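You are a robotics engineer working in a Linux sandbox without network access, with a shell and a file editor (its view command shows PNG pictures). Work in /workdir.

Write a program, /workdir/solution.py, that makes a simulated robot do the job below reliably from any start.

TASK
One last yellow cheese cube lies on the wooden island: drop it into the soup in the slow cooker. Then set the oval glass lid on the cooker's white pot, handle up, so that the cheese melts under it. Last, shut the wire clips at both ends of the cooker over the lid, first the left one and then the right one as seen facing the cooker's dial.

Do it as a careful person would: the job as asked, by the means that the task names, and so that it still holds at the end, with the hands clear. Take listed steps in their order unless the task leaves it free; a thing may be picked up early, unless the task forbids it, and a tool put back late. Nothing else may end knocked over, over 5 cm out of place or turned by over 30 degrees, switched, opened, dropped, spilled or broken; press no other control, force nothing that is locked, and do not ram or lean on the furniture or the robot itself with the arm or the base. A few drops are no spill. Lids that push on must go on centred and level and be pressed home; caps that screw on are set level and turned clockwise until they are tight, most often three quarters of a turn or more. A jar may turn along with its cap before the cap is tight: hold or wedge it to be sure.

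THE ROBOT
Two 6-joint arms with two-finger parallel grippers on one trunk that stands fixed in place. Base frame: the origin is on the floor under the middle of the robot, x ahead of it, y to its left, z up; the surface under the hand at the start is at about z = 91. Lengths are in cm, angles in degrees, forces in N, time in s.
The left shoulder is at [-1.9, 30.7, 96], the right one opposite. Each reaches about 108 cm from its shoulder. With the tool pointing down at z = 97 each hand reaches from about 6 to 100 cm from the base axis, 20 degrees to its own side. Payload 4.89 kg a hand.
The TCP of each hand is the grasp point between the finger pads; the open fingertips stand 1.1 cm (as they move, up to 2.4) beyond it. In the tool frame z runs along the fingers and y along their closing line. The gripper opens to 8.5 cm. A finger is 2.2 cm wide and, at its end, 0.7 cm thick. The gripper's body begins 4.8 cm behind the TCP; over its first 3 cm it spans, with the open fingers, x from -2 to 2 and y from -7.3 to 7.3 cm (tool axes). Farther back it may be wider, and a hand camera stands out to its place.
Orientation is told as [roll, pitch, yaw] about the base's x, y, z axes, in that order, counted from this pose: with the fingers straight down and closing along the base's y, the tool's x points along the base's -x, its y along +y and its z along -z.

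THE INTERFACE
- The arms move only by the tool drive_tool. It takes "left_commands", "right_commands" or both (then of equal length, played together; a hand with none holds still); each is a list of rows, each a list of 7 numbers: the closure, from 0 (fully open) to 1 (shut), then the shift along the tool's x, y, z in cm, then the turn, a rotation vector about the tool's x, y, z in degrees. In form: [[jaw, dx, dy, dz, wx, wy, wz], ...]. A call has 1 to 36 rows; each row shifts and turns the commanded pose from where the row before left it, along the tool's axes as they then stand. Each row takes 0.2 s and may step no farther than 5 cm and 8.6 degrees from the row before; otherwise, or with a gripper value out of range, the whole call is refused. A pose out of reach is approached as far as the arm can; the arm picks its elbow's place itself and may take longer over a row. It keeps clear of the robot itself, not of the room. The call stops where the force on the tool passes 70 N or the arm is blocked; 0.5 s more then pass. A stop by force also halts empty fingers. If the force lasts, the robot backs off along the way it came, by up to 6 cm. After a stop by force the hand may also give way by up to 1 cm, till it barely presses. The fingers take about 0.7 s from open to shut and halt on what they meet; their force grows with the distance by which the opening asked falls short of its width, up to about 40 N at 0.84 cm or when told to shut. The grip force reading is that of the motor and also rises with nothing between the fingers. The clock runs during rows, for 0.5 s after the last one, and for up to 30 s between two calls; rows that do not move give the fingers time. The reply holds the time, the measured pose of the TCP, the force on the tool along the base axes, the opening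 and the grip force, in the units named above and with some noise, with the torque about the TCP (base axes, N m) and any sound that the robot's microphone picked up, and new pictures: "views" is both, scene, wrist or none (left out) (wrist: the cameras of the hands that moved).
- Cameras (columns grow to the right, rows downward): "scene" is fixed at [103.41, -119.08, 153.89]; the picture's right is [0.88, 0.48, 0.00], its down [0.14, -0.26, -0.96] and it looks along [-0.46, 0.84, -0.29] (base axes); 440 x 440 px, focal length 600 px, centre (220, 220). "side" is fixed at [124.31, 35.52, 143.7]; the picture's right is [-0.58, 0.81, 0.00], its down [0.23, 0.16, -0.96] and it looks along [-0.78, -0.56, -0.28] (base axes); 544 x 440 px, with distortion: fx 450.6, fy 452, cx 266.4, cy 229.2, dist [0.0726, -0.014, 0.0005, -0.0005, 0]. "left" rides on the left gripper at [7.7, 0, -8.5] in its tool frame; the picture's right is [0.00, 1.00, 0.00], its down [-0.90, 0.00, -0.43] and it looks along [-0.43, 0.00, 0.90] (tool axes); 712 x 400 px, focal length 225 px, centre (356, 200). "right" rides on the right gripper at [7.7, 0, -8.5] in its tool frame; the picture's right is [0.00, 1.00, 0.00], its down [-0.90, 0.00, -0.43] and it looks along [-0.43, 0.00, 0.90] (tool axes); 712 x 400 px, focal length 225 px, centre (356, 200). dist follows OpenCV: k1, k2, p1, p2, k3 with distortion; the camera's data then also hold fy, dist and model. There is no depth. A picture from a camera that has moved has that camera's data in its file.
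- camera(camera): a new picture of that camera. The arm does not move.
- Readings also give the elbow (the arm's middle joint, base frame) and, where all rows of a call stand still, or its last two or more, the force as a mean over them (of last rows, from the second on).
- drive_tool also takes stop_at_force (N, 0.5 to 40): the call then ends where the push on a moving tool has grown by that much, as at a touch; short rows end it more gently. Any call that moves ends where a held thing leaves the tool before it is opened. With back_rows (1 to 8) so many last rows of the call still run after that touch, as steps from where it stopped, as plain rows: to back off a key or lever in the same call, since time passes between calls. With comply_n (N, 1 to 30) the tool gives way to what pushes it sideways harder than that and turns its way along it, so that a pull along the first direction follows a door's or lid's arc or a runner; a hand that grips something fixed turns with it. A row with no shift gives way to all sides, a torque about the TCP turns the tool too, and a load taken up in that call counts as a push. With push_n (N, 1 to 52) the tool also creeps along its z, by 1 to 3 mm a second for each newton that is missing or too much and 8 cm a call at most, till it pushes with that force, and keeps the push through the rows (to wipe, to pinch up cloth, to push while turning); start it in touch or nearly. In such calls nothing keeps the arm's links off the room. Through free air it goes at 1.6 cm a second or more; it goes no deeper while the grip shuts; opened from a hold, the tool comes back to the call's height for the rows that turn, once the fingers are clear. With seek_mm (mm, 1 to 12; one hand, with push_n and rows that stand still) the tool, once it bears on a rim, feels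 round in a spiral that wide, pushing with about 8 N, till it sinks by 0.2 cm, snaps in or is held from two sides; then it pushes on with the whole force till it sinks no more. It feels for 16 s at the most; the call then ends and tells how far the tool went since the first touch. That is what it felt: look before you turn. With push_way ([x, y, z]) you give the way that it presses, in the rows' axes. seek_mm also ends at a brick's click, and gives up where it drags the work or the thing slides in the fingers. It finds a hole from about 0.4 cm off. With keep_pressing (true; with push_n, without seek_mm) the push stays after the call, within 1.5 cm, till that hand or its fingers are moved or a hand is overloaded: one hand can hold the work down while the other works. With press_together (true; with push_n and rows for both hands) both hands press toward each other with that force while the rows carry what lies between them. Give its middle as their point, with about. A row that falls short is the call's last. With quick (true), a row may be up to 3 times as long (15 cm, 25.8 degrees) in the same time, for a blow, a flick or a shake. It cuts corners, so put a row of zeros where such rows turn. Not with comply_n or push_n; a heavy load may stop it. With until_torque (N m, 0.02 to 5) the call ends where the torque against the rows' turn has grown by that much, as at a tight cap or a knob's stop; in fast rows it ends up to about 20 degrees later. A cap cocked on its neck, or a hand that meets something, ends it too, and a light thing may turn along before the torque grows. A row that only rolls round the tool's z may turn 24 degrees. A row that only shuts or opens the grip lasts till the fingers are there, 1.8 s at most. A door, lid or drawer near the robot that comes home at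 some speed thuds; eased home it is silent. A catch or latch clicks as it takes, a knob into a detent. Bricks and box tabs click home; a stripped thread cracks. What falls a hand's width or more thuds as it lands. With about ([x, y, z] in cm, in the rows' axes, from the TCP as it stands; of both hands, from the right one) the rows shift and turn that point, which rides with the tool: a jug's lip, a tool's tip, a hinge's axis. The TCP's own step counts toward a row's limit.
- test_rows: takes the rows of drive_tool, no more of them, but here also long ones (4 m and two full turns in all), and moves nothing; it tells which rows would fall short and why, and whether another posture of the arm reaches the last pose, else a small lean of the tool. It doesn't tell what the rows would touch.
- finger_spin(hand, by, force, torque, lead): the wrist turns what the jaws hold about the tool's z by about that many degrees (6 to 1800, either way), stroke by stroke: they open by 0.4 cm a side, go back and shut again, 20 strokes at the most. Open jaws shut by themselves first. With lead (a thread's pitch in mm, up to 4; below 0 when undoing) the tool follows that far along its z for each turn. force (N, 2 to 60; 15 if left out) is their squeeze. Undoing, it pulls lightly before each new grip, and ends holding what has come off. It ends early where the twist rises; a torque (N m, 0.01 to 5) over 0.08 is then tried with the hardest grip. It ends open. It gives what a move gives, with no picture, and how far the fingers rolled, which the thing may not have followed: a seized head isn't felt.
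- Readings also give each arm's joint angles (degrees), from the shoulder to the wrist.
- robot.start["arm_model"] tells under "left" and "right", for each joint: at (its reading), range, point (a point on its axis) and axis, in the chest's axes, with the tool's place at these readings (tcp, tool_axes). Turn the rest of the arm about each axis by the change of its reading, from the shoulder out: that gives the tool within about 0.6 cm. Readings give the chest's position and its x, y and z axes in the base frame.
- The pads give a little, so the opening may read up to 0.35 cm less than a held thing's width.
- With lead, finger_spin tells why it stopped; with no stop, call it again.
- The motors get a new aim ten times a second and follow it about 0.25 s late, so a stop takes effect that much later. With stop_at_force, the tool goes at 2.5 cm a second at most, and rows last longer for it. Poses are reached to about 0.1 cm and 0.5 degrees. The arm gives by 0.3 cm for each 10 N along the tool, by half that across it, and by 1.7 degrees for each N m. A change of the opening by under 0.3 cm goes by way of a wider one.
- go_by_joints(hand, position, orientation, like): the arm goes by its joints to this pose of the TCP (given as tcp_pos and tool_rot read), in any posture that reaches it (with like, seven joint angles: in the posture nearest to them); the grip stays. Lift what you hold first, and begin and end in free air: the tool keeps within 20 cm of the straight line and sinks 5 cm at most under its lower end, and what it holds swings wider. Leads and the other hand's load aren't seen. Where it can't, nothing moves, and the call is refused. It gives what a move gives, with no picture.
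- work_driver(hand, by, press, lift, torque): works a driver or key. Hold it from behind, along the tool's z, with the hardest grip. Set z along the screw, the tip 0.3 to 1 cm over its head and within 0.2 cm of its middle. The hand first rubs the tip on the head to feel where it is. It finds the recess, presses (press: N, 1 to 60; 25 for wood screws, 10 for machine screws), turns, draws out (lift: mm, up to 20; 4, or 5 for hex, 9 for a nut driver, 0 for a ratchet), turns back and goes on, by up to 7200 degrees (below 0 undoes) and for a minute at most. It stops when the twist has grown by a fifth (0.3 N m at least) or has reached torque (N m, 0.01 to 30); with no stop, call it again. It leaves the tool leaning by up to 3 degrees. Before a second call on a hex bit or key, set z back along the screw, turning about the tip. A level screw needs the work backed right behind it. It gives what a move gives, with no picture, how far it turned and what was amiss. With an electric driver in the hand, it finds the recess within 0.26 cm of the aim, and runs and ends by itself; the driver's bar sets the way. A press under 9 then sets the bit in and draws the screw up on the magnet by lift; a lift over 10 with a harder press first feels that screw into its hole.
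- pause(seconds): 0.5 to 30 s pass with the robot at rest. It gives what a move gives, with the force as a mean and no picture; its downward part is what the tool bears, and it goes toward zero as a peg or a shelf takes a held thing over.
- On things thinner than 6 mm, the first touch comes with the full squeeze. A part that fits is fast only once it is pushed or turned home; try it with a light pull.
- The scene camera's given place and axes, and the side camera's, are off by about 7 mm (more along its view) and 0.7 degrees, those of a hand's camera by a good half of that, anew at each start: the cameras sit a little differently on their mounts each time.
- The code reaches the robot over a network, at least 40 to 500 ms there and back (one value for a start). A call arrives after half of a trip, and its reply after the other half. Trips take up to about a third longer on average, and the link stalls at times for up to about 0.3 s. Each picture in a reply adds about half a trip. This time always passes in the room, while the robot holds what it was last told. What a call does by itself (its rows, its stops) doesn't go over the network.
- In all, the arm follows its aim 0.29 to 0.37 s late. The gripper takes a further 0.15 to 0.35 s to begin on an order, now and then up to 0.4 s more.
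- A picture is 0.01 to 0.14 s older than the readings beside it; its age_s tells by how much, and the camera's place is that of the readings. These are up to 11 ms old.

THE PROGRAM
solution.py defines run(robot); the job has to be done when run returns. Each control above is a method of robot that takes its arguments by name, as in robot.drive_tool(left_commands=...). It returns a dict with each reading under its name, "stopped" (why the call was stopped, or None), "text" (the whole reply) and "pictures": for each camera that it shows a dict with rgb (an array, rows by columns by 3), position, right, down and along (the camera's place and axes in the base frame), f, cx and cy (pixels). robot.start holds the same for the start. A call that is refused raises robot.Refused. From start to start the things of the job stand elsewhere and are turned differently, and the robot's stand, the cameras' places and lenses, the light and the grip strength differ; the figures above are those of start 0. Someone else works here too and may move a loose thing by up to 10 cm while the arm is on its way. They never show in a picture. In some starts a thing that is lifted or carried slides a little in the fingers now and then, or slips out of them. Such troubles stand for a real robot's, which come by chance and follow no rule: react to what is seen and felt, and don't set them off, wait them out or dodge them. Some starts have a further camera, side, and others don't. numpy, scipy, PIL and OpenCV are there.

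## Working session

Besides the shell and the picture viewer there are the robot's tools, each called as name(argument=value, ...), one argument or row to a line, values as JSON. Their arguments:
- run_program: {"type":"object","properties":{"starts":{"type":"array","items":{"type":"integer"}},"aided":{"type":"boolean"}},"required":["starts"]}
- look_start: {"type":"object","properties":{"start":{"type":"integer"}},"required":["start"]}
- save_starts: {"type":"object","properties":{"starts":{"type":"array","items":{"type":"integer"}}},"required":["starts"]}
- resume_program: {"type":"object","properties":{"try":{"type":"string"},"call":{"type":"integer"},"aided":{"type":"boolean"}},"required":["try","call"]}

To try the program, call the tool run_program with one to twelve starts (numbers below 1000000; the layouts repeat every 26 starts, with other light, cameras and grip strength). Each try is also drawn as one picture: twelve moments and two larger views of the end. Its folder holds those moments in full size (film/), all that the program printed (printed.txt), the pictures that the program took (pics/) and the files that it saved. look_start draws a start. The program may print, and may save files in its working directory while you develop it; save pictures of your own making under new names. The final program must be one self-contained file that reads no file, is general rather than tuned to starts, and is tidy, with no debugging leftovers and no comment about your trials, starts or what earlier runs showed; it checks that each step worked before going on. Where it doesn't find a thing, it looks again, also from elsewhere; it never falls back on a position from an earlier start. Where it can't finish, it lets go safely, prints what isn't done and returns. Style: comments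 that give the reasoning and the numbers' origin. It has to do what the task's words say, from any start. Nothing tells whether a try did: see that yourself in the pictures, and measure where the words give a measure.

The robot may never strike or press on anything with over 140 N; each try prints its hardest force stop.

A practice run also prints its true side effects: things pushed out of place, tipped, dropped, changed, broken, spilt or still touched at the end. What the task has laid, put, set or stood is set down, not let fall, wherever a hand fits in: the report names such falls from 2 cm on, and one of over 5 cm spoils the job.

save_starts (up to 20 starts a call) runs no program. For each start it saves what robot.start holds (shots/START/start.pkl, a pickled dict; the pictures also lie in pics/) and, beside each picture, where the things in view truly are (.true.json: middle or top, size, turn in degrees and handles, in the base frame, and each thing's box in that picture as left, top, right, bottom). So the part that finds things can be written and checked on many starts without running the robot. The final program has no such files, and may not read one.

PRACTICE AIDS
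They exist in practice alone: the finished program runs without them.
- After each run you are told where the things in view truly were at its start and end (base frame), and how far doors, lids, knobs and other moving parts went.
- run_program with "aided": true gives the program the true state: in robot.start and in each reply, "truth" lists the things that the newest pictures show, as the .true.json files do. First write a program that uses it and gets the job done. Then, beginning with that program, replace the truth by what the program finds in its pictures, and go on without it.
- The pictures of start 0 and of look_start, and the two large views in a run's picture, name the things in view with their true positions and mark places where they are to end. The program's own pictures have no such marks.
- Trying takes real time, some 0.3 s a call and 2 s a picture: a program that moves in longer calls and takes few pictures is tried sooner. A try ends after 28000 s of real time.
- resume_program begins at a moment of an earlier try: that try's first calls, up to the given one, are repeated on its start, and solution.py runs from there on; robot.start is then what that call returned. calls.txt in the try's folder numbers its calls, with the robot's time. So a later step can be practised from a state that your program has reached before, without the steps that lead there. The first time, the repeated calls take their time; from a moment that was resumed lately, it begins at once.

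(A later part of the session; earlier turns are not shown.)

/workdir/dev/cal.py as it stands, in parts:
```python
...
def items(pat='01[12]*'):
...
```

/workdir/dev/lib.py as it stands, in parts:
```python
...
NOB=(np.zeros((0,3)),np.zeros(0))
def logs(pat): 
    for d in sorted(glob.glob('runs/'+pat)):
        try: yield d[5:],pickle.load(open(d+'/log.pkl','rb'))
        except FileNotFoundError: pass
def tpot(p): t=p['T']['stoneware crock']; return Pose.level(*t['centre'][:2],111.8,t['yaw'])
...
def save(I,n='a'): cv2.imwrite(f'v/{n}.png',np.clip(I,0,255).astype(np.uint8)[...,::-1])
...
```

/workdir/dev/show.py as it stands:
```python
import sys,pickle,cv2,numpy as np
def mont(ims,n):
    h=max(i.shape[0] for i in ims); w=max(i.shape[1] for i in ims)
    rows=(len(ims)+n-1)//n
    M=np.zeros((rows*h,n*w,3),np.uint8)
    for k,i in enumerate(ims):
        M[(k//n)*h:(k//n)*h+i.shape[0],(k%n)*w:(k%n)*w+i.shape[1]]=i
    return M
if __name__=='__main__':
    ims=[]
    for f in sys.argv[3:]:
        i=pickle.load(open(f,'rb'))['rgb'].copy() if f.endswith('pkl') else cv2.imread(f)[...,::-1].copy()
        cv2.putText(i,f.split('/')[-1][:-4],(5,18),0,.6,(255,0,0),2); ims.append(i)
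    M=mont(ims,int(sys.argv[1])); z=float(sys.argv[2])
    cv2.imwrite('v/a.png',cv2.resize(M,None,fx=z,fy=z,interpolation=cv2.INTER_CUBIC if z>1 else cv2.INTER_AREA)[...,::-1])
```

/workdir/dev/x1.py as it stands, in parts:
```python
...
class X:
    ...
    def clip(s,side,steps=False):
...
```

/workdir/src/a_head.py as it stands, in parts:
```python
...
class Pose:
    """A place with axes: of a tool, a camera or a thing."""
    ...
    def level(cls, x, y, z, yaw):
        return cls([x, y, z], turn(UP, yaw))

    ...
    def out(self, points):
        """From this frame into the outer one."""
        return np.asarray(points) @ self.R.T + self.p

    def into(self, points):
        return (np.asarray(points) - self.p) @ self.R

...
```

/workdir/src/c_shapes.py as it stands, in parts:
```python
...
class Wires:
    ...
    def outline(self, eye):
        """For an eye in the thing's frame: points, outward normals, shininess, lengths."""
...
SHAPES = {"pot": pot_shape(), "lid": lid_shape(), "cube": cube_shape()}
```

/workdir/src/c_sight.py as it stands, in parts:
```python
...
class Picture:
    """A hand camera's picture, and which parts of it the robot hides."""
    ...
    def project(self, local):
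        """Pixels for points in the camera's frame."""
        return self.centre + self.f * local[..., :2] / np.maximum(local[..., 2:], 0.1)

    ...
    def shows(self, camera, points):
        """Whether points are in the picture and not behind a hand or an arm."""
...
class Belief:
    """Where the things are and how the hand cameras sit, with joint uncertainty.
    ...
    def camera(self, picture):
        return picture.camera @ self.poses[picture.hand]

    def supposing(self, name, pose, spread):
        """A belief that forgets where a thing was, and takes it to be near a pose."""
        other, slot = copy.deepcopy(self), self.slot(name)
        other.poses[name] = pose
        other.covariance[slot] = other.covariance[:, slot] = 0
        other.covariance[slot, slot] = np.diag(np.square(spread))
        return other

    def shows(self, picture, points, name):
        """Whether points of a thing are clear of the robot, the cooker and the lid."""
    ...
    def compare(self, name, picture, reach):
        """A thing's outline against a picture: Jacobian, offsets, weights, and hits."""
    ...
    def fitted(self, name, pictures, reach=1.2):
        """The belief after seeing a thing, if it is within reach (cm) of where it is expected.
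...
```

run_program(
  starts=[52,6,8,22],
  aided=true,
)

```text
start 52: the program ran to its end; ended at 185 s after 86 calls; force stops 0; side effects: none; picture: runs/013_start52/film.png
truly, at the start (base frame, cm): cheese cube middle [22.8, -21.9, 91.8], turned -34.0 degrees; stoneware crock middle [70.0, -15.0, 105.5], turned -104.0 degrees; glass lid middle [28.4, 1.9, 94.8], turned 103.0 degrees; crock rim top [70.0, -15.0, 111.8], turned -104.0 degrees; left lid clip middle [74.8, 6.6, 111.1], turned to 16.0 degrees (shut 90.0, open 16.0); right lid clip middle [63.7, -36.2, 111.1], turned to 16.0 degrees (shut 90.0, open 16.0); beef crumble middle [61.7, -22.4, 109.6], turned -104.0 degrees; potato chunk middle [60.3, -17.3, 109.3], turned -104.0 degrees; beef crumble middle [62.8, -23.1, 109.9], turned -104.0 degrees; beef crumble middle [60.3, -15.7, 109.6], turned -104.0 degrees; beef crumble middle [63.8, -24.8, 109.9], turned -104.0 degrees; potato chunk middle [63.6, -20.8, 109.4], turned -104.0 degrees; potato chunk middle [62.7, -17.8, 109.3], turned -104.0 degrees; beef crumble middle [62.2, -14.8, 109.8], turned -104.0 degrees; carrot piece middle [65.4, -23.2, 109.6], turned -104.0 degrees; potato chunk middle [65.9, -25.4, 109.5], turned -104.0 degrees
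truly, at the end (base frame, cm): cheese cube middle [76.1, -12.2, 100.1], turned 63.0 degrees; stoneware crock middle [70.0, -15.0, 105.5], turned -104.0 degrees; glass lid middle [70.1, -15.0, 115.5], turned -105.0 degrees; crock rim top [70.0, -15.0, 111.8], turned -104.0 degrees; left lid clip middle [74.0, 3.4, 113.8], turned to 90.0 degrees (shut 90.0, open 16.0); right lid clip middle [64.5, -33.1, 113.8], turned to 90.0 degrees (shut 90.0, open 16.0)
truly, parts that move: left lid clip turns from 90 (shut) to 16 (open) degrees: 16 at the start, 16 to 90 on the way, 90 at the end; right lid clip turns from 90 (shut) to 16 (open) degrees: 16 at the start, 16 to 90 on the way, 90 at the end; heat dial turns from 0 (shut) to 180 (open) degrees: 60 at the start, 60 to 60 on the way, 60 at the end
67.6 holds False 0.01 Fz 0.0
Done: cheese in the soup.
 73.6 #11 confirm lid True (28.41 1.78 90.99 y102.9 t0.0) q0.91 e45 TRUE(28.4 1.9 91.05 y103 t0)
 78.6 #12 confirm lid True (28.41 1.77 90.99 y102.9 t0.0) q0.92 e35 TRUE(28.4 1.9 91.05 y103 t0)
 82.1 #13 confirm lid True (28.41 1.77 90.99 y102.9 t0.1) q0.89 e22 TRUE(28.4 1.9 91.05 y103 t0)
 84.9 reach_for lid right tilt 0 True
 87.7 holds True 1.42 Fz 0.3
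 90.6 holds True 1.42 Fz -8.3
 98.3 holds True 1.42 Fz -8.0
102.8 #16 track lid True (58.23 -12.32 117.40 y-103.7 t0.2) q0.92 e46 TRUE(58.2 -12.3 117.25 y-104 t0) rel (0.17 -12.07 5.61 y0.1 t0.3)
102.8 #16 confirm pot True (70.00 -15.05 111.82 y-103.9 t0.1) q0.85 e18 TRUE(70.0 -15.0 111.80 y-104 t0)
108.1 holds True 1.42 Fz -7.9
108.1 #18 track lid True (70.06 -14.93 113.91 y-103.0 t0.6) q0.85 e50 TRUE(70.1 -14.9 113.85 y-104 t0) rel (-0.13 0.04 2.09 y0.8 t0.7)
108.1 #18 confirm pot True (69.99 -15.05 111.82 y-103.9 t0.1) q0.87 e27 TRUE(70.0 -15.0 111.80 y-104 t0)
115.9 right STOP stopped in row 12 (right hand): the force on the tool changed by as mu {'stop_at_force': 5} short [ 0.09 -0.08  0.64] []
115.9 feel_down [ 0.09 -0.08  0.04] 0.2 [0.3, 0.5, -8.2]
115.9 #20 track lid True (70.04 -15.05 111.85 y-104.2 t0.8) q0.87 e54 TRUE(70.1 -15.0 111.75 y-105 t0) rel (-0.02 0.04 0.04 y-0.3 t0.9)
115.9 #20 confirm pot True (69.99 -15.06 111.82 y-103.9 t0.1) q0.88 e34 TRUE(70.0 -15.0 111.80 y-104 t0)
126.5 #22 track lid True (70.11 -15.16 111.79 y-104.7 t0.5) q0.81 e78 TRUE(70.1 -15.0 111.75 y-105 t0) rel (0.07 0.14 -0.02 y-0.8 t0.4)
126.5 #22 confirm pot True (70.01 -15.04 111.83 y-103.9 t0.1) q0.87 e74 TRUE(70.0 -15.0 111.80 y-104 t0)
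126.5 inspect True (0.06 0.12 -0.04 y-0.7 t0.4)
Done: lid on the pot.
132.9 #23 confirm pot True (70.01 -15.05 111.84 y-103.9 t0.1) q0.90 e47 TRUE(70.0 -15.0 111.80 y-104 t0)
149.6 left   {'stop_at_force': 12.0} short [ 0.29  0.06 -0.08] ['heard: click']
151.7 left STOP stopped in row 5 (left hand): the force on the tool changed by as much {'stop_at_force': 8} short [ 0.34  1.03 -0.22] []
Done: left clip shut.
162.5 #24 confirm pot True (70.01 -15.05 111.83 y-103.9 t0.1) q0.92 e42 TRUE(70.0 -15.0 111.80 y-104 t0)
177.0 right   {'stop_at_force': 12.0} short [-0.07 -0.21 -0.1 ] ['heard: click']
179.0 right STOP stopped in row 6 (right hand): the force on the tool changed by as muc {'stop_at_force': 8} short [-0.31 -0.92 -0.22] []
Done: right clip shut.
185.3 end  TRUE(70.1 -15.0 111.75 y-105 t0)  TRUE(70.0 -15.0 111.80 y-104 t0)

start 6: the program ran to its end; ended at 230 s after 114 calls; force stops 0; side effects: none; picture: runs/013_start6/film.png
truly, at the start (base frame, cm): cheese cube middle [71.3, -13.8, 91.8], turned -101.0 degrees; stoneware crock middle [95.0, -5.0, 105.5], turned -104.0 degrees; glass lid middle [57.0, 12.0, 94.8], turned -90.0 degrees; crock rim top [95.0, -5.0, 111.8], turned -104.0 degrees; left lid clip middle [99.8, 16.6, 111.1], turned to 16.0 degrees (shut 90.0, open 16.0); right lid clip middle [88.7, -26.2, 111.1], turned to 16.0 degrees (shut 90.0, open 16.0)
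truly, at the end (base frame, cm): cheese cube middle [97.4, -6.0, 100.0], turned -43.0 degrees; stoneware crock middle [95.0, -5.0, 105.5], turned -104.0 degrees; glass lid middle [95.0, -5.1, 115.5], turned -101.0 degrees; crock rim top [95.0, -5.0, 111.8], turned -104.0 degrees; left lid clip middle [99.1, 13.7, 113.8], turned to 85.5 degrees (shut 90.0, open 16.0); right lid clip middle [88.7, -26.3, 111.1], turned to 16.0 degrees (shut 90.0, open 16.0)
truly, parts that move: left lid clip turns from 90 (shut) to 16 (open) degrees: 16 at the start, 16 to 85.5 on the way, 85.5 at the end; right lid clip turns from 90 (shut) to 16 (open) degrees: 16 at the start, 16 to 16 on the way, 16 at the end; heat dial turns from 0 (shut) to 180 (open) degrees: 60 at the start, 60 to 60 on the way, 60 at the end
 y-86.5 t0.0) q0.93 e43 TRUE(57.0 11.2 91.05 y-87 t0)
119.5 #17 confirm lid True (56.97 11.20 91.02 y-86.5 t0.0) q0.88 e30 TRUE(57.0 11.2 91.05 y-87 t0)
122.5 #18 confirm lid True (56.97 11.19 91.02 y-86.5 t0.0) q0.61 e6 TRUE(57.0 11.2 91.05 y-87 t0)
123.7 reach_for lid right tilt 50 True
126.2 holds True 1.46 Fz 0.6
128.7 holds True 1.46 Fz -8.2
133.9 holds True 1.46 Fz -8.7
139.2 #21 track lid True (83.15 -1.87 117.32 y-102.9 t0.5) q0.80 e35 TRUE(83.1 -1.9 117.35 y-103 t0) rel (-0.20 -12.21 5.57 y1.0 t0.4)
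139.2 #21 confirm pot True (94.95 -5.02 111.76 y-103.9 t0.0) q0.89 e21 TRUE(95.0 -5.0 111.80 y-104 t0)
143.5 holds True 1.46 Fz -8.9
143.5 #23 track lid True (95.23 -5.22 114.02 y-103.9 t0.6) q0.88 e45 TRUE(95.3 -5.2 113.95 y-104 t1) rel (0.13 0.31 2.26 y0.1 t0.6)
143.5 #23 confirm pot True (94.95 -5.02 111.76 y-104.0 t0.0) q0.88 e30 TRUE(95.0 -5.0 111.80 y-104 t0)
150.2 right STOP stopped in row 11 (right hand): the force on the tool changed by as mu {'stop_at_force': 5} short [-0.04  0.02  1.15] []
150.2 feel_down [-0.04  0.02  0.55] 0.7 [-0.9, 0.4, -7.0]
150.2 #25 track lid True (95.18 -5.27 112.34 y-102.0 t2.0) q0.85 e42 TRUE(95.1 -5.1 112.05 y-102 t1) rel (0.18 0.29 0.58 y1.9 t2.0)
150.2 #25 confirm pot True (94.95 -5.02 111.76 y-104.0 t0.0) q0.91 e38 TRUE(95.0 -5.0 111.80 y-104 t0)
158.7 #27 track lid True (94.92 -5.15 111.85 y-101.6 t0.3) q0.90 e88 TRUE(95.0 -5.1 111.75 y-101 t0) rel (0.14 0.01 0.09 y2.4 t0.3)
158.7 #27 confirm pot True (94.95 -5.01 111.76 y-104.0 t0.0) q0.93 e82 TRUE(95.0 -5.0 111.80 y-104 t0)
158.7 inspect True (0.14 -0.00 0.09 y2.4 t0.3)
Done: lid on the pot.
165.5 #28 confirm pot True (94.95 -5.01 111.76 y-104.0 t0.0) q0.90 e48 TRUE(95.0 -5.0 111.80 y-104 t0)
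183.9 left STOP stopped in row 4 (left hand): the force on the tool changed by as much {'stop_at_force': 8} short [ 0.25  1.32 -0.28] []
189.4 #29 confirm pot True (94.94 -5.02 111.76 y-104.0 t0.0) q0.89 e47 TRUE(95.0 -5.0 111.80 y-104 t0)
203.2 left STOP stopped in row 4 (left hand): the force on the tool changed by as much {'stop_at_force': 8} short [ 0.28  1.32 -0.2 ] []
208.7 #30 confirm pot True (94.94 -5.03 111.76 y-104.0 t0.0) q0.90 e47 TRUE(95.0 -5.0 111.80 y-104 t0)
222.6 left STOP stopped in row 4 (left hand): the force on the tool changed by as much {'stop_at_force': 8} short [ 0.36  1.31 -0.29] []
Stopped: the left clip doesn't click shut.  Not done: left clip shut, right clip shut.
230.1 end  TRUE(95.0 -5.1 111.75 y-101 t0)  TRUE(95.0 -5.0 111.80 y-104 t0)

start 8: the program ran to its end; ended at 249 s after 110 calls; force stops 0; side effects: none; picture: runs/013_start8/film.png
truly, at the start (base frame, cm): cheese cube middle [70.8, -29.0, 91.8], turned -151.0 degrees; stoneware crock middle [95.0, -5.0, 105.5], turned -104.0 degrees; glass lid middle [53.1, 1.6, 94.8], turned 76.0 degrees; crock rim top [95.0, -5.0, 111.8], turned -104.0 degrees; left lid clip middle [99.8, 16.6, 111.1], turned to 16.0 degrees (shut 90.0, open 16.0); right lid clip middle [88.7, -26.2, 111.1], turned to 16.0 degrees (shut 90.0, open 16.0)
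truly, at the end (base frame, cm): cheese cube middle [97.4, -5.8, 100.1], turned 56.0 degrees; stoneware crock middle [95.0, -5.0, 105.5], turned -104.0 degrees; glass lid middle [94.9, -5.0, 115.5], turned -104.0 degrees; crock rim top [95.0, -5.0, 111.8], turned -104.0 degrees; left lid clip middle [99.1, 13.4, 113.8], turned to 90.0 degrees (shut 90.0, open 16.0); right lid clip middle [89.5, -23.1, 113.8], turned to 90.0 degrees (shut 90.0, open 16.0)
truly, parts that move: left lid clip turns from 90 (shut) to 16 (open) degrees: 16 at the start, 16 to 90 on the way, 90 at the end; right lid clip turns from 90 (shut) to 16 (open) degrees: 16 at the start, 16 to 90 on the way, 90 at the end; heat dial turns from 0 (shut) to 180 (open) degrees: 60 at the start, 60 to 60 on the way, 60 at the end
1.7 91.05 y-104 t0)
128.2 inspect False (3.63 -42.24 -20.77 y0.1 t0.1)
140.2 #16 confirm lid True (53.15 1.69 91.01 y-103.9 t0.0) q0.87 e36 TRUE(53.1 1.7 91.05 y-104 t0)
144.8 #17 confirm lid True (53.15 1.70 91.02 y-104.0 t0.0) q0.75 e19 TRUE(53.1 1.7 91.05 y-104 t0)
148.1 #18 confirm lid True (53.15 1.70 91.02 y-104.0 t0.1) q0.78 e13 TRUE(53.1 1.7 91.05 y-104 t0)
149.7 reach_for lid right tilt 50 True
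152.3 holds True 1.48 Fz 0.5
155.0 holds True 1.48 Fz -8.4
160.5 holds True 1.48 Fz -8.8
165.9 #21 track lid True (83.56 -1.96 117.36 y-104.0 t1.0) q0.79 e33 TRUE(83.5 -1.9 117.35 y-104 t1) rel (-0.19 -11.82 5.56 y-0.0 t1.0)
165.9 #21 confirm pot True (94.99 -4.99 111.82 y-103.9 t0.1) q0.93 e20 TRUE(95.0 -5.0 111.80 y-104 t0)
170.4 holds True 1.48 Fz -9.1
170.4 #23 track lid True (94.94 -5.24 114.09 y-104.2 t0.5) q0.90 e49 TRUE(94.9 -5.2 114.05 y-104 t0) rel (0.25 0.01 2.27 y-0.2 t0.4)
170.4 #23 confirm pot True (94.99 -4.99 111.82 y-103.9 t0.1) q0.91 e25 TRUE(95.0 -5.0 111.80 y-104 t0)
175.7 right STOP stopped in row 13 (right hand): the force on the tool changed by as mu {'stop_at_force': 5} short [-0.14  0.    0.57] []
175.7 feel_down [-0.14  0.   -0.03] 0.4 [0.4, 0.2, -6.9]
175.7 #25 track lid True (94.99 -5.13 112.28 y-102.9 t3.7) q0.83 e40 TRUE(94.9 -5.1 111.75 y-103 t0) rel (0.14 0.03 0.46 y1.0 t3.6)
175.7 #25 confirm pot True (94.99 -4.99 111.82 y-103.9 t0.1) q0.93 e33 TRUE(95.0 -5.0 111.80 y-104 t0)
184.7 #27 track lid True (94.93 -5.07 111.82 y-103.8 t0.2) q0.88 e83 TRUE(94.9 -5.0 111.75 y-104 t0) rel (0.10 -0.04 -0.00 y0.1 t0.1)
184.7 #27 confirm pot True (95.00 -4.99 111.82 y-103.9 t0.1) q0.91 e75 TRUE(95.0 -5.0 111.80 y-104 t0)
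184.7 inspect True (0.09 -0.06 0.00 y0.1 t0.1)
Done: lid on the pot.
191.7 #28 confirm pot True (95.00 -4.99 111.82 y-103.9 t0.1) q0.90 e43 TRUE(95.0 -5.0 111.80 y-104 t0)
208.8 left   {'stop_at_force': 12.0} short [ 0.09 -0.05  0.17] ['heard: click']
210.6 left STOP stopped in row 6 (left hand): the force on the tool changed by as much {'stop_at_force': 8} short [ 0.35  0.95 -0.1 ] []
Done: left clip shut.
223.3 #29 confirm pot True (94.99 -4.99 111.82 y-103.9 t0.1) q0.91 e38 TRUE(95.0 -5.0 111.80 y-104 t0)
240.1 right   {'stop_at_force': 12.0} short [ 0.01 -0.05  0.2 ] ['heard: click']
241.8 right STOP stopped in row 5 (right hand): the force on the tool changed by as muc {'stop_at_force': 8} short [-0.21 -1.03  0.02] []
Done: right clip shut.
248.8 end  TRUE(94.9 -5.0 111.75 y-104 t0)  TRUE(95.0 -5.0 111.80 y-104 t0)

start 22: the program ran to its end; ended at 92 s after 35 calls; force stops 0; side effects: none; picture: runs/013_start22/film.png
truly, at the start (base frame, cm): cheese cube middle [76.2, -28.9, 91.8], turned -76.0 degrees; stoneware crock middle [90.0, 0.0, 105.5], turned -104.0 degrees; glass lid middle [49.7, 17.6, 94.8], turned -7.0 degrees; crock rim top [90.0, 0.0, 111.8], turned -104.0 degrees; left lid clip middle [94.8, 21.6, 111.1], turned to 16.0 degrees (shut 90.0, open 16.0); right lid clip middle [83.7, -21.2, 111.1], turned to 16.0 degrees (shut 90.0, open 16.0)
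truly, at the end (base frame, cm): cheese cube middle [92.3, 0.6, 100.1], turned 67.0 degrees; stoneware crock middle [90.0, 0.0, 105.5], turned -104.0 degrees; glass lid middle [49.7, 17.6, 94.8], turned -7.0 degrees; crock rim top [90.0, 0.0, 111.8], turned -104.0 degrees; left lid clip middle [94.8, 21.6, 111.1], turned to 16.0 degrees (shut 90.0, open 16.0); right lid clip middle [83.7, -21.2, 111.1], turned to 16.0 degrees (shut 90.0, open 16.0)
truly, parts that move: left lid clip turns from 90 (shut) to 16 (open) degrees: 16 at the start, 16 to 16 on the way, 16 at the end; right lid clip turns from 90 (shut) to 16 (open) degrees: 16 at the start, 16 to 16 on the way, 16 at the end
 21.8 #8 FIND pot (90.33 0.11 111.85 y75.6 t0.3) q0.87 e197 TRUE(90.0 0.0 111.80 y-104 t0)
 21.8 #8 FIND lid (49.67 17.83 91.01 y-7.6 t0.0) q0.92 e220 TRUE(49.7 17.6 91.05 y-7 t0)
 21.8 #8 FIND cube (76.24 -28.88 91.84 y14.7 t0.0) q0.93 e18 TRUE(76.2 -28.9 91.80 y-76 t0)
 50.5 #9 confirm cube True (76.18 -28.86 91.84 y14.1 t0.0) q1.00 e4 TRUE(76.2 -28.9 91.80 y-76 t0)
 54.7 #10 confirm cube True (76.18 -28.85 91.85 y14.5 t0.0) q1.00 e4 TRUE(76.2 -28.9 91.80 y-76 t0)
 57.6 #11 confirm cube True (76.18 -28.85 91.85 y14.7 t0.0) q1.00 e4 TRUE(76.2 -28.9 91.80 y-76 t0)
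 61.1 reach_for cube right tilt 12 True
 66.3 holds True 1.87 Fz -0.1
 73.3 holds True 1.87 Fz -0.5
 73.3 #12 confirm pot True (90.21 -0.02 111.84 y75.6 t0.7) q0.81 e18 TRUE(90.0 0.0 111.80 y-104 t0)
 84.8 holds False 0.0 Fz 0.8
Done: cheese in the soup.
Stopped: neither hand can take the lid to the pot.  Not done: lid on the pot, left clip shut, right clip shut.
 91.8 end  TRUE(49.7 17.6 91.05 y-7 t0)  TRUE(90.0 0.0 111.80 y-104 t0)
```

```bash
cd /workdir; cat >> dev/lib.py <<'E'
def pic(p,balls=None): return Picture(p,p['hand'],p['gap'],p.get('balls',NOB) if balls is None else balls)
def bel(p):
    B=Belief(); B.poses={k:Pose(*v) for k,v in p['poses'].items()}; B.covariance=p['cov'].copy(); return B
def draw(B,name,P,z=2.5,reach=.3):
    shape,thing,cam=SHAPES[name],B.poses[name],B.camera(P); o=shape.wires.outline(thing.into(cam.p)); seen=B.shows(P,thing.out(o[0]),name)
    uv=P.project(cam.into(thing.out(o[0][seen]))); hits=B.compare(name,P,reach)[3]
    if len(uv)==0: return np.zeros((10,10,3),np.uint8)
    lo=np.maximum(uv.min(0).astype(int)-10,0); hi=uv.max(0).astype(int)+10
    if z<0: z=-z/max(hi-lo)
    I=cv2.resize(P.rgb[lo[1]:hi[1],lo[0]:hi[0]],None,fx=z,fy=z,interpolation=cv2.INTER_CUBIC).clip(0,255).astype(np.uint8)
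    for a,h in zip(uv,hits): cv2.circle(I,tuple(((a-lo+.5)*z).astype(int).tolist()),1,(0,255,0) if h else (255,0,0),-1)
    return I
E
head -3 runs/013_start22/printed.txt; cat > dev/t9.py <<'E'
exec(open('dev/lib.py').read())
n,L=next(logs('013_start22')); print([p['tag'] for p in L[:9]])
P=[pic(p) for p in L[:8]]; ims=[]
for tw in(0,180):
    b=Belief().supposing('pot',tpot(L[7])@Pose.level(0,0,0,tw),Belief.STANDING).fitted('pot',P); print(tw,b.quality,b.evidence,b.poses['pot'].p)
    ims+=[draw(b,'pot',p,-400) for p in P]
save(mont(ims,4))
E
python3 dev/t9.py
```

```text
 21.8 #8 FIND pot (90.33 0.11 111.85 y75.6 t0.3) q0.87 e197 TRUE(90.0 0.0 111.80 y-104 t0)
 21.8 #8 FIND lid (49.67 17.83 91.01 y-7.6 t0.0) q0.92 e220 TRUE(49.7 17.6 91.05 y-7 t0)
 21.8 #8 FIND cube (76.24 -28.88 91.84 y14.7 t0.0) q0.93 e18 TRUE(76.2 -28.9 91.80 y-76 t0)
['survey/drop_cheese/run', 'survey/drop_cheese/run', 'look/survey/drop_cheese', 'look/survey/drop_cheese', 'look/survey/drop_cheese', 'look/survey/drop_cheese', 'look/view', 'look/view', 'look/reach_for']
0 0.7983002626733431 210.1409984009303 [ 8.99372671e+01 -1.13951421e-02  1.11830243e+02]
180 0.8713646711156164 197.2879060729403 [9.03306494e+01 1.05752005e-01 1.11847993e+02]
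```

View /workdir/v/a.png

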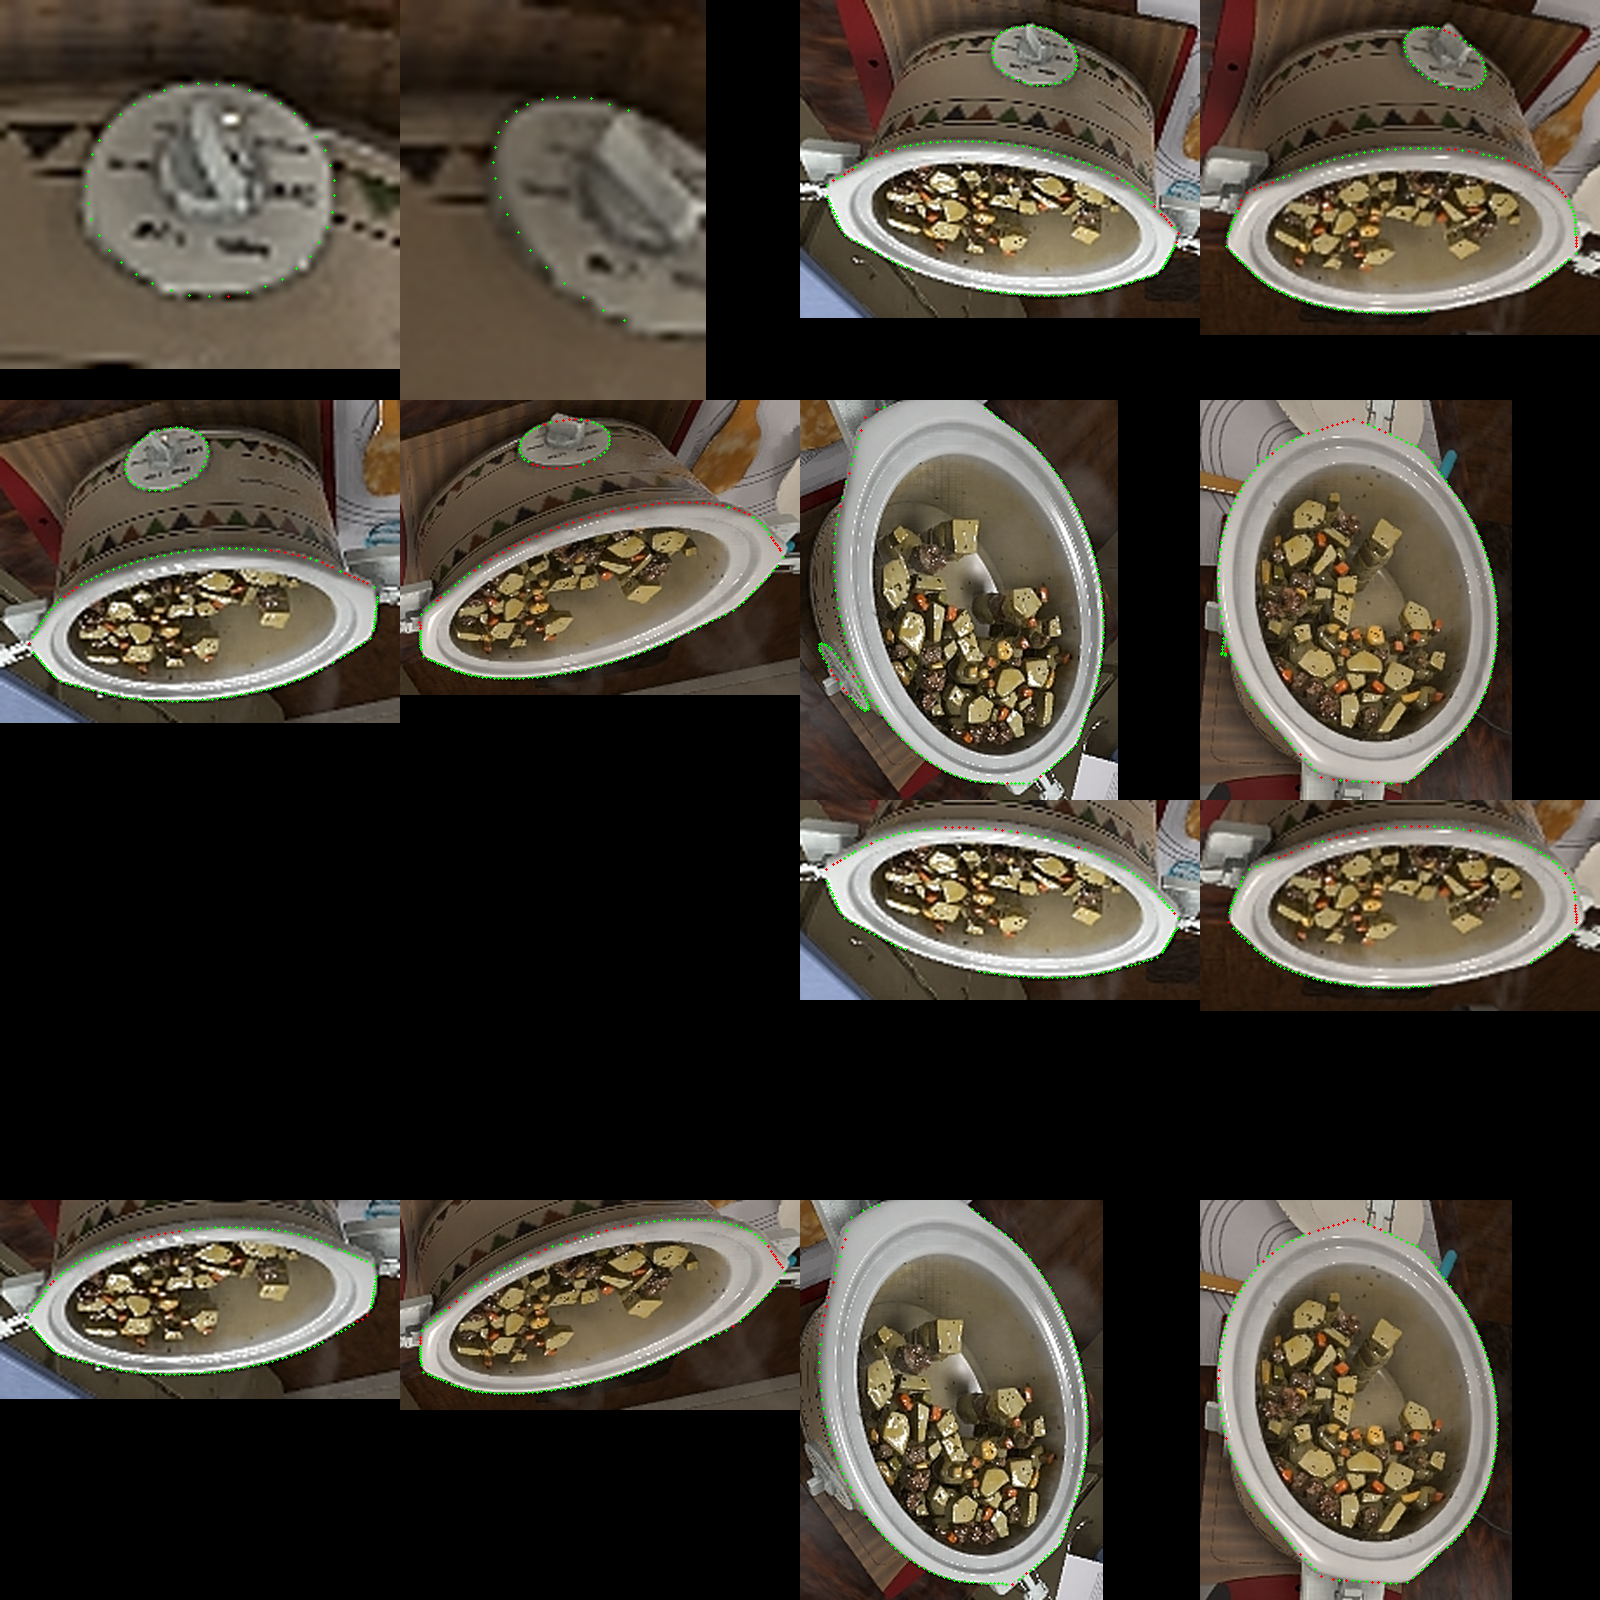

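```bash
cd /workdir; cat > dev/t10.py <<'E'
exec(open('dev/lib.py').read())
rows=[]
for n,L in logs('013_start[568]*'):
    B=bel(L[-1]); B.poses['pot']=tpot(L[-1]); del B.poses['lid']
    for p in L[:12]:
        if 'reach_for' in p['tag']: continue
        P=pic(p); thing=B.poses['pot']; cam=B.camera(P); o=SHAPES['pot'].wires.outline(thing.into(cam.p)); seen=B.shows(P,thing.out(o[0]),'pot')
        pts,nor=o[0][seen],o[1][seen]
        if len(pts)==0: continue
        J,off,w,h,l=B.compare('pot',P,.8); sc=P.f/cam.into(thing.out(pts))[:,2]
        for a,b,c,d,e in zip(pts,nor,off/sc,w,h):
            if a[2]>-3: rows.append((np.degrees(np.arcsin(b[2])),c,abs(a[0])>13.7,d,e))
R=np.array(rows)
for ear in(0,1):
  for lo in range(-80,90,10):
    m=(R[:,0]>=lo)&(R[:,0]<lo+10)&(R[:,2]==ear)
    if m.sum()>5: print(ear,lo,m.sum(),np.percentile(R[m,1],[20,50,80]).round(2),'hit %.2f'%R[m,4].mean())
E
python3 dev/t10.py
```

```text
0 -60 126 [-0.05  0.04  0.12] hit 0.87
0 -50 91 [-0.6  -0.07  0.06] hit 0.57
0 -40 52 [-0.48  0.    0.05] hit 0.69
0 -30 44 [-0.08 -0.04  0.07] hit 0.80
0 -20 119 [-0.08 -0.03 -0.  ] hit 0.91
0 -10 93 [-0.04 -0.    0.04] hit 0.91
0 0 66 [-0.05  0.    0.05] hit 0.89
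0 10 59 [-0.05  0.    0.03] hit 0.98
0 20 65 [-0.01  0.01  0.06] hit 0.98
0 30 114 [-0.02  0.02  0.09] hit 0.91
0 40 267 [-0.02  0.05  0.08] hit 1.00
0 50 134 [0.01 0.05 0.09] hit 1.00
0 60 164 [-0.06  0.01  0.08] hit 1.00
1 -50 37 [-0.36  0.07  0.32] hit 0.35
1 -40 33 [-0.41 -0.15  0.15] hit 0.45
1 -30 13 [-0.28 -0.02  0.1 ] hit 0.54
1 -20 67 [-0.03  0.05  0.14] hit 0.73
1 -10 74 [-0.15 -0.03  0.07] hit 0.77
1 0 37 [-0.17 -0.03  0.13] hit 0.70
1 10 83 [-0.06  0.02  0.1 ] hit 0.80
1 20 49 [-0.04  0.1   0.21] hit 0.71
1 30 127 [-0.05  0.06  0.13] hit 0.89
1 40 138 [-0.16 -0.04  0.06] hit 0.74
1 50 69 [-0.05  0.04  0.07] hit 0.93
1 60 28 [-0.13 -0.06  0.01] hit 0.79
```

```bash
cd /workdir; cat runs/013_start6/printed.txt | cut -c1-200 | head -48; cat > dev/t11.py <<'E'
exec(open('dev/lib.py').read())
ims=[]
for run,idx in(('013_start6',(21,22,23,24)),('013_start8',(21,22,23,24))):
    n,L=next(logs(run))
    for i in idx:
        nxt=L[i+2 if i%2 else i+1]; B=bel(nxt); ims.append(draw(B,'lid',pic(L[i]),-780))
save(mont(ims[2:4]+ims[6:8],2))
E
python3 dev/t11.py
```

```text
 14.9 #6 FIND pot (94.82 -5.00 111.81 y-104.0 t0.1) q0.91 e203 TRUE(95.0 -5.0 111.80 y-104 t0)
 14.9 #6 FIND lid (56.91 11.98 91.02 y-90.0 t0.0) q0.94 e259 TRUE(57.0 12.0 91.05 y-90 t0)
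 14.9 #6 FIND cube (71.21 -13.80 91.85 y-9.7 t0.0) q0.95 e16 TRUE(71.3 -13.8 91.80 y-101 t0)
 40.1 #7 confirm cube True (71.23 -13.81 91.87 y-9.2 t0.0) q1.00 e4 TRUE(71.3 -13.8 91.80 y-101 t0)
 44.3 #8 confirm cube True (71.24 -13.81 91.88 y-8.7 t0.0) q1.00 e4 TRUE(71.3 -13.8 91.80 y-101 t0)
 47.0 #9 confirm cube True (71.24 -13.81 91.88 y-8.4 t0.0) q1.00 e4 TRUE(71.3 -13.8 91.80 y-101 t0)
 50.2 reach_for cube right tilt 0 True
 54.3 holds True 1.91 Fz -0.9
 61.1 holds True 1.91 Fz 0.1
 61.1 #10 confirm pot True (94.95 -5.01 111.77 y-104.0 t0.1) q0.89 e23 TRUE(95.0 -5.0 111.80 y-104 t0)
 71.7 holds False 0.01 Fz 0.3
Done: cheese in the soup.
 77.4 #11 confirm lid True (56.95 11.97 91.03 y-90.0 t0.0) q0.92 e42 TRUE(57.0 12.0 91.05 y-90 t0)
 82.1 #12 confirm lid True (56.96 11.97 91.04 y-90.0 t0.0) q0.89 e30 TRUE(57.0 12.0 91.05 y-90 t0)
 85.1 #13 confirm lid True (56.96 11.97 91.04 y-90.0 t0.0) q0.62 e6 TRUE(57.0 12.0 91.05 y-90 t0)
 88.3 reach_for lid right tilt 50 True
 91.0 holds True 1.49 Fz 0.6
 93.2 right STOP stopped in row 3 (right hand): the held thing left the tool; the comma {} short [-0.05  0.07  0.03] []
 94.3 holds False 0.0 Fz -0.1
106.0 #15 FIND lid (56.98 11.20 91.01 y-86.5 t0.0) q0.92 e108 TRUE(57.0 11.2 91.05 y-87 t0)
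106.0 inspect False (-6.59 -40.78 -20.72 y17.5 t0.0)
114.9 #16 confirm lid True (56.97 11.20 91.02 y-86.5 t0.0) q0.93 e43 TRUE(57.0 11.2 91.05 y-87 t0)
119.5 #17 confirm lid True (56.97 11.20 91.02 y-86.5 t0.0) q0.88 e30 TRUE(57.0 11.2 91.05 y-87 t0)
122.5 #18 confirm lid True (56.97 11.19 91.02 y-86.5 t0.0) q0.61 e6 TRUE(57.0 11.2 91.05 y-87 t0)
123.7 reach_for lid right tilt 50 True
126.2 holds True 1.46 Fz 0.6
128.7 holds True 1.46 Fz -8.2
133.9 holds True 1.46 Fz -8.7
139.2 #21 track lid True (83.15 -1.87 117.32 y-102.9 t0.5) q0.80 e35 TRUE(83.1 -1.9 117.35 y-103 t0) rel (-0.20 -12.21 5.57 y1.0 t0.4)
139.2 #21 confirm pot True (94.95 -5.02 111.76 y-103.9 t0.0) q0.89 e21 TRUE(95.0 -5.0 111.80 y-104 t0)
143.5 holds True 1.46 Fz -8.9
143.5 #23 track lid True (95.23 -5.22 114.02 y-103.9 t0.6) q0.88 e45 TRUE(95.3 -5.2 113.95 y-104 t1) rel (0.13 0.31 2.26 y0.1 t0.6)
143.5 #23 confirm pot True (94.95 -5.02 111.76 y-104.0 t0.0) q0.88 e30 TRUE(95.0 -5.0 111.80 y-104 t0)
150.2 right STOP stopped in row 11 (right hand): the force on the tool changed by as mu {'stop_at_force': 5} short [-0.04  0.02  1.15] []
150.2 feel_down [-0.04  0.02  0.55] 0.7 [-0.9, 0.4, -7.0]
150.2 #25 track lid True (95.18 -5.27 112.34 y-102.0 t2.0) q0.85 e42 TRUE(95.1 -5.1 112.05 y-102 t1) rel (0.18 0.29 0.58 y1.9 t2.0)
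150.2 #25 confirm pot True (94.95 -5.02 111.76 y-104.0 t0.0) q0.91 e38 TRUE(95.0 -5.0 111.80 y-104 t0)
158.7 #27 track lid True (94.92 -5.15 111.85 y-101.6 t0.3) q0.90 e88 TRUE(95.0 -5.1 111.75 y-101 t0) rel (0.14 0.01 0.09 y2.4 t0.3)
158.7 #27 confirm pot True (94.95 -5.01 111.76 y-104.0 t0.0) q0.93 e82 TRUE(95.0 -5.0 111.80 y-104 t0)
158.7 inspect True (0.14 -0.00 0.09 y2.4 t0.3)
Done: lid on the pot.
165.5 #28 confirm pot True (94.95 -5.01 111.76 y-104.0 t0.0) q0.90 e48 TRUE(95.0 -5.0 111.80 y-104 t0)
183.9 left STOP stopped in row 4 (left hand): the force on the tool changed by as much {'stop_at_force': 8} short [ 0.25  1.32 -0.28] []
189.4 #29 confirm pot True (94.94 -5.02 111.76 y-104.0 t0.0) q0.89 e47 TRUE(95.0 -5.0 111.80 y-104 t0)
203.2 left STOP stopped in row 4 (left hand): the force on the tool changed by as much {'stop_at_force': 8} short [ 0.28  1.32 -0.2 ] []
208.7 #30 confirm pot True (94.94 -5.03 111.76 y-104.0 t0.0) q0.90 e47 TRUE(95.0 -5.0 111.80 y-104 t0)
222.6 left STOP stopped in row 4 (left hand): the force on the tool changed by as much {'stop_at_force': 8} short [ 0.36  1.31 -0.29] []
Stopped: the left clip doesn't click shut.  Not done: left clip shut, right clip shut.
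```

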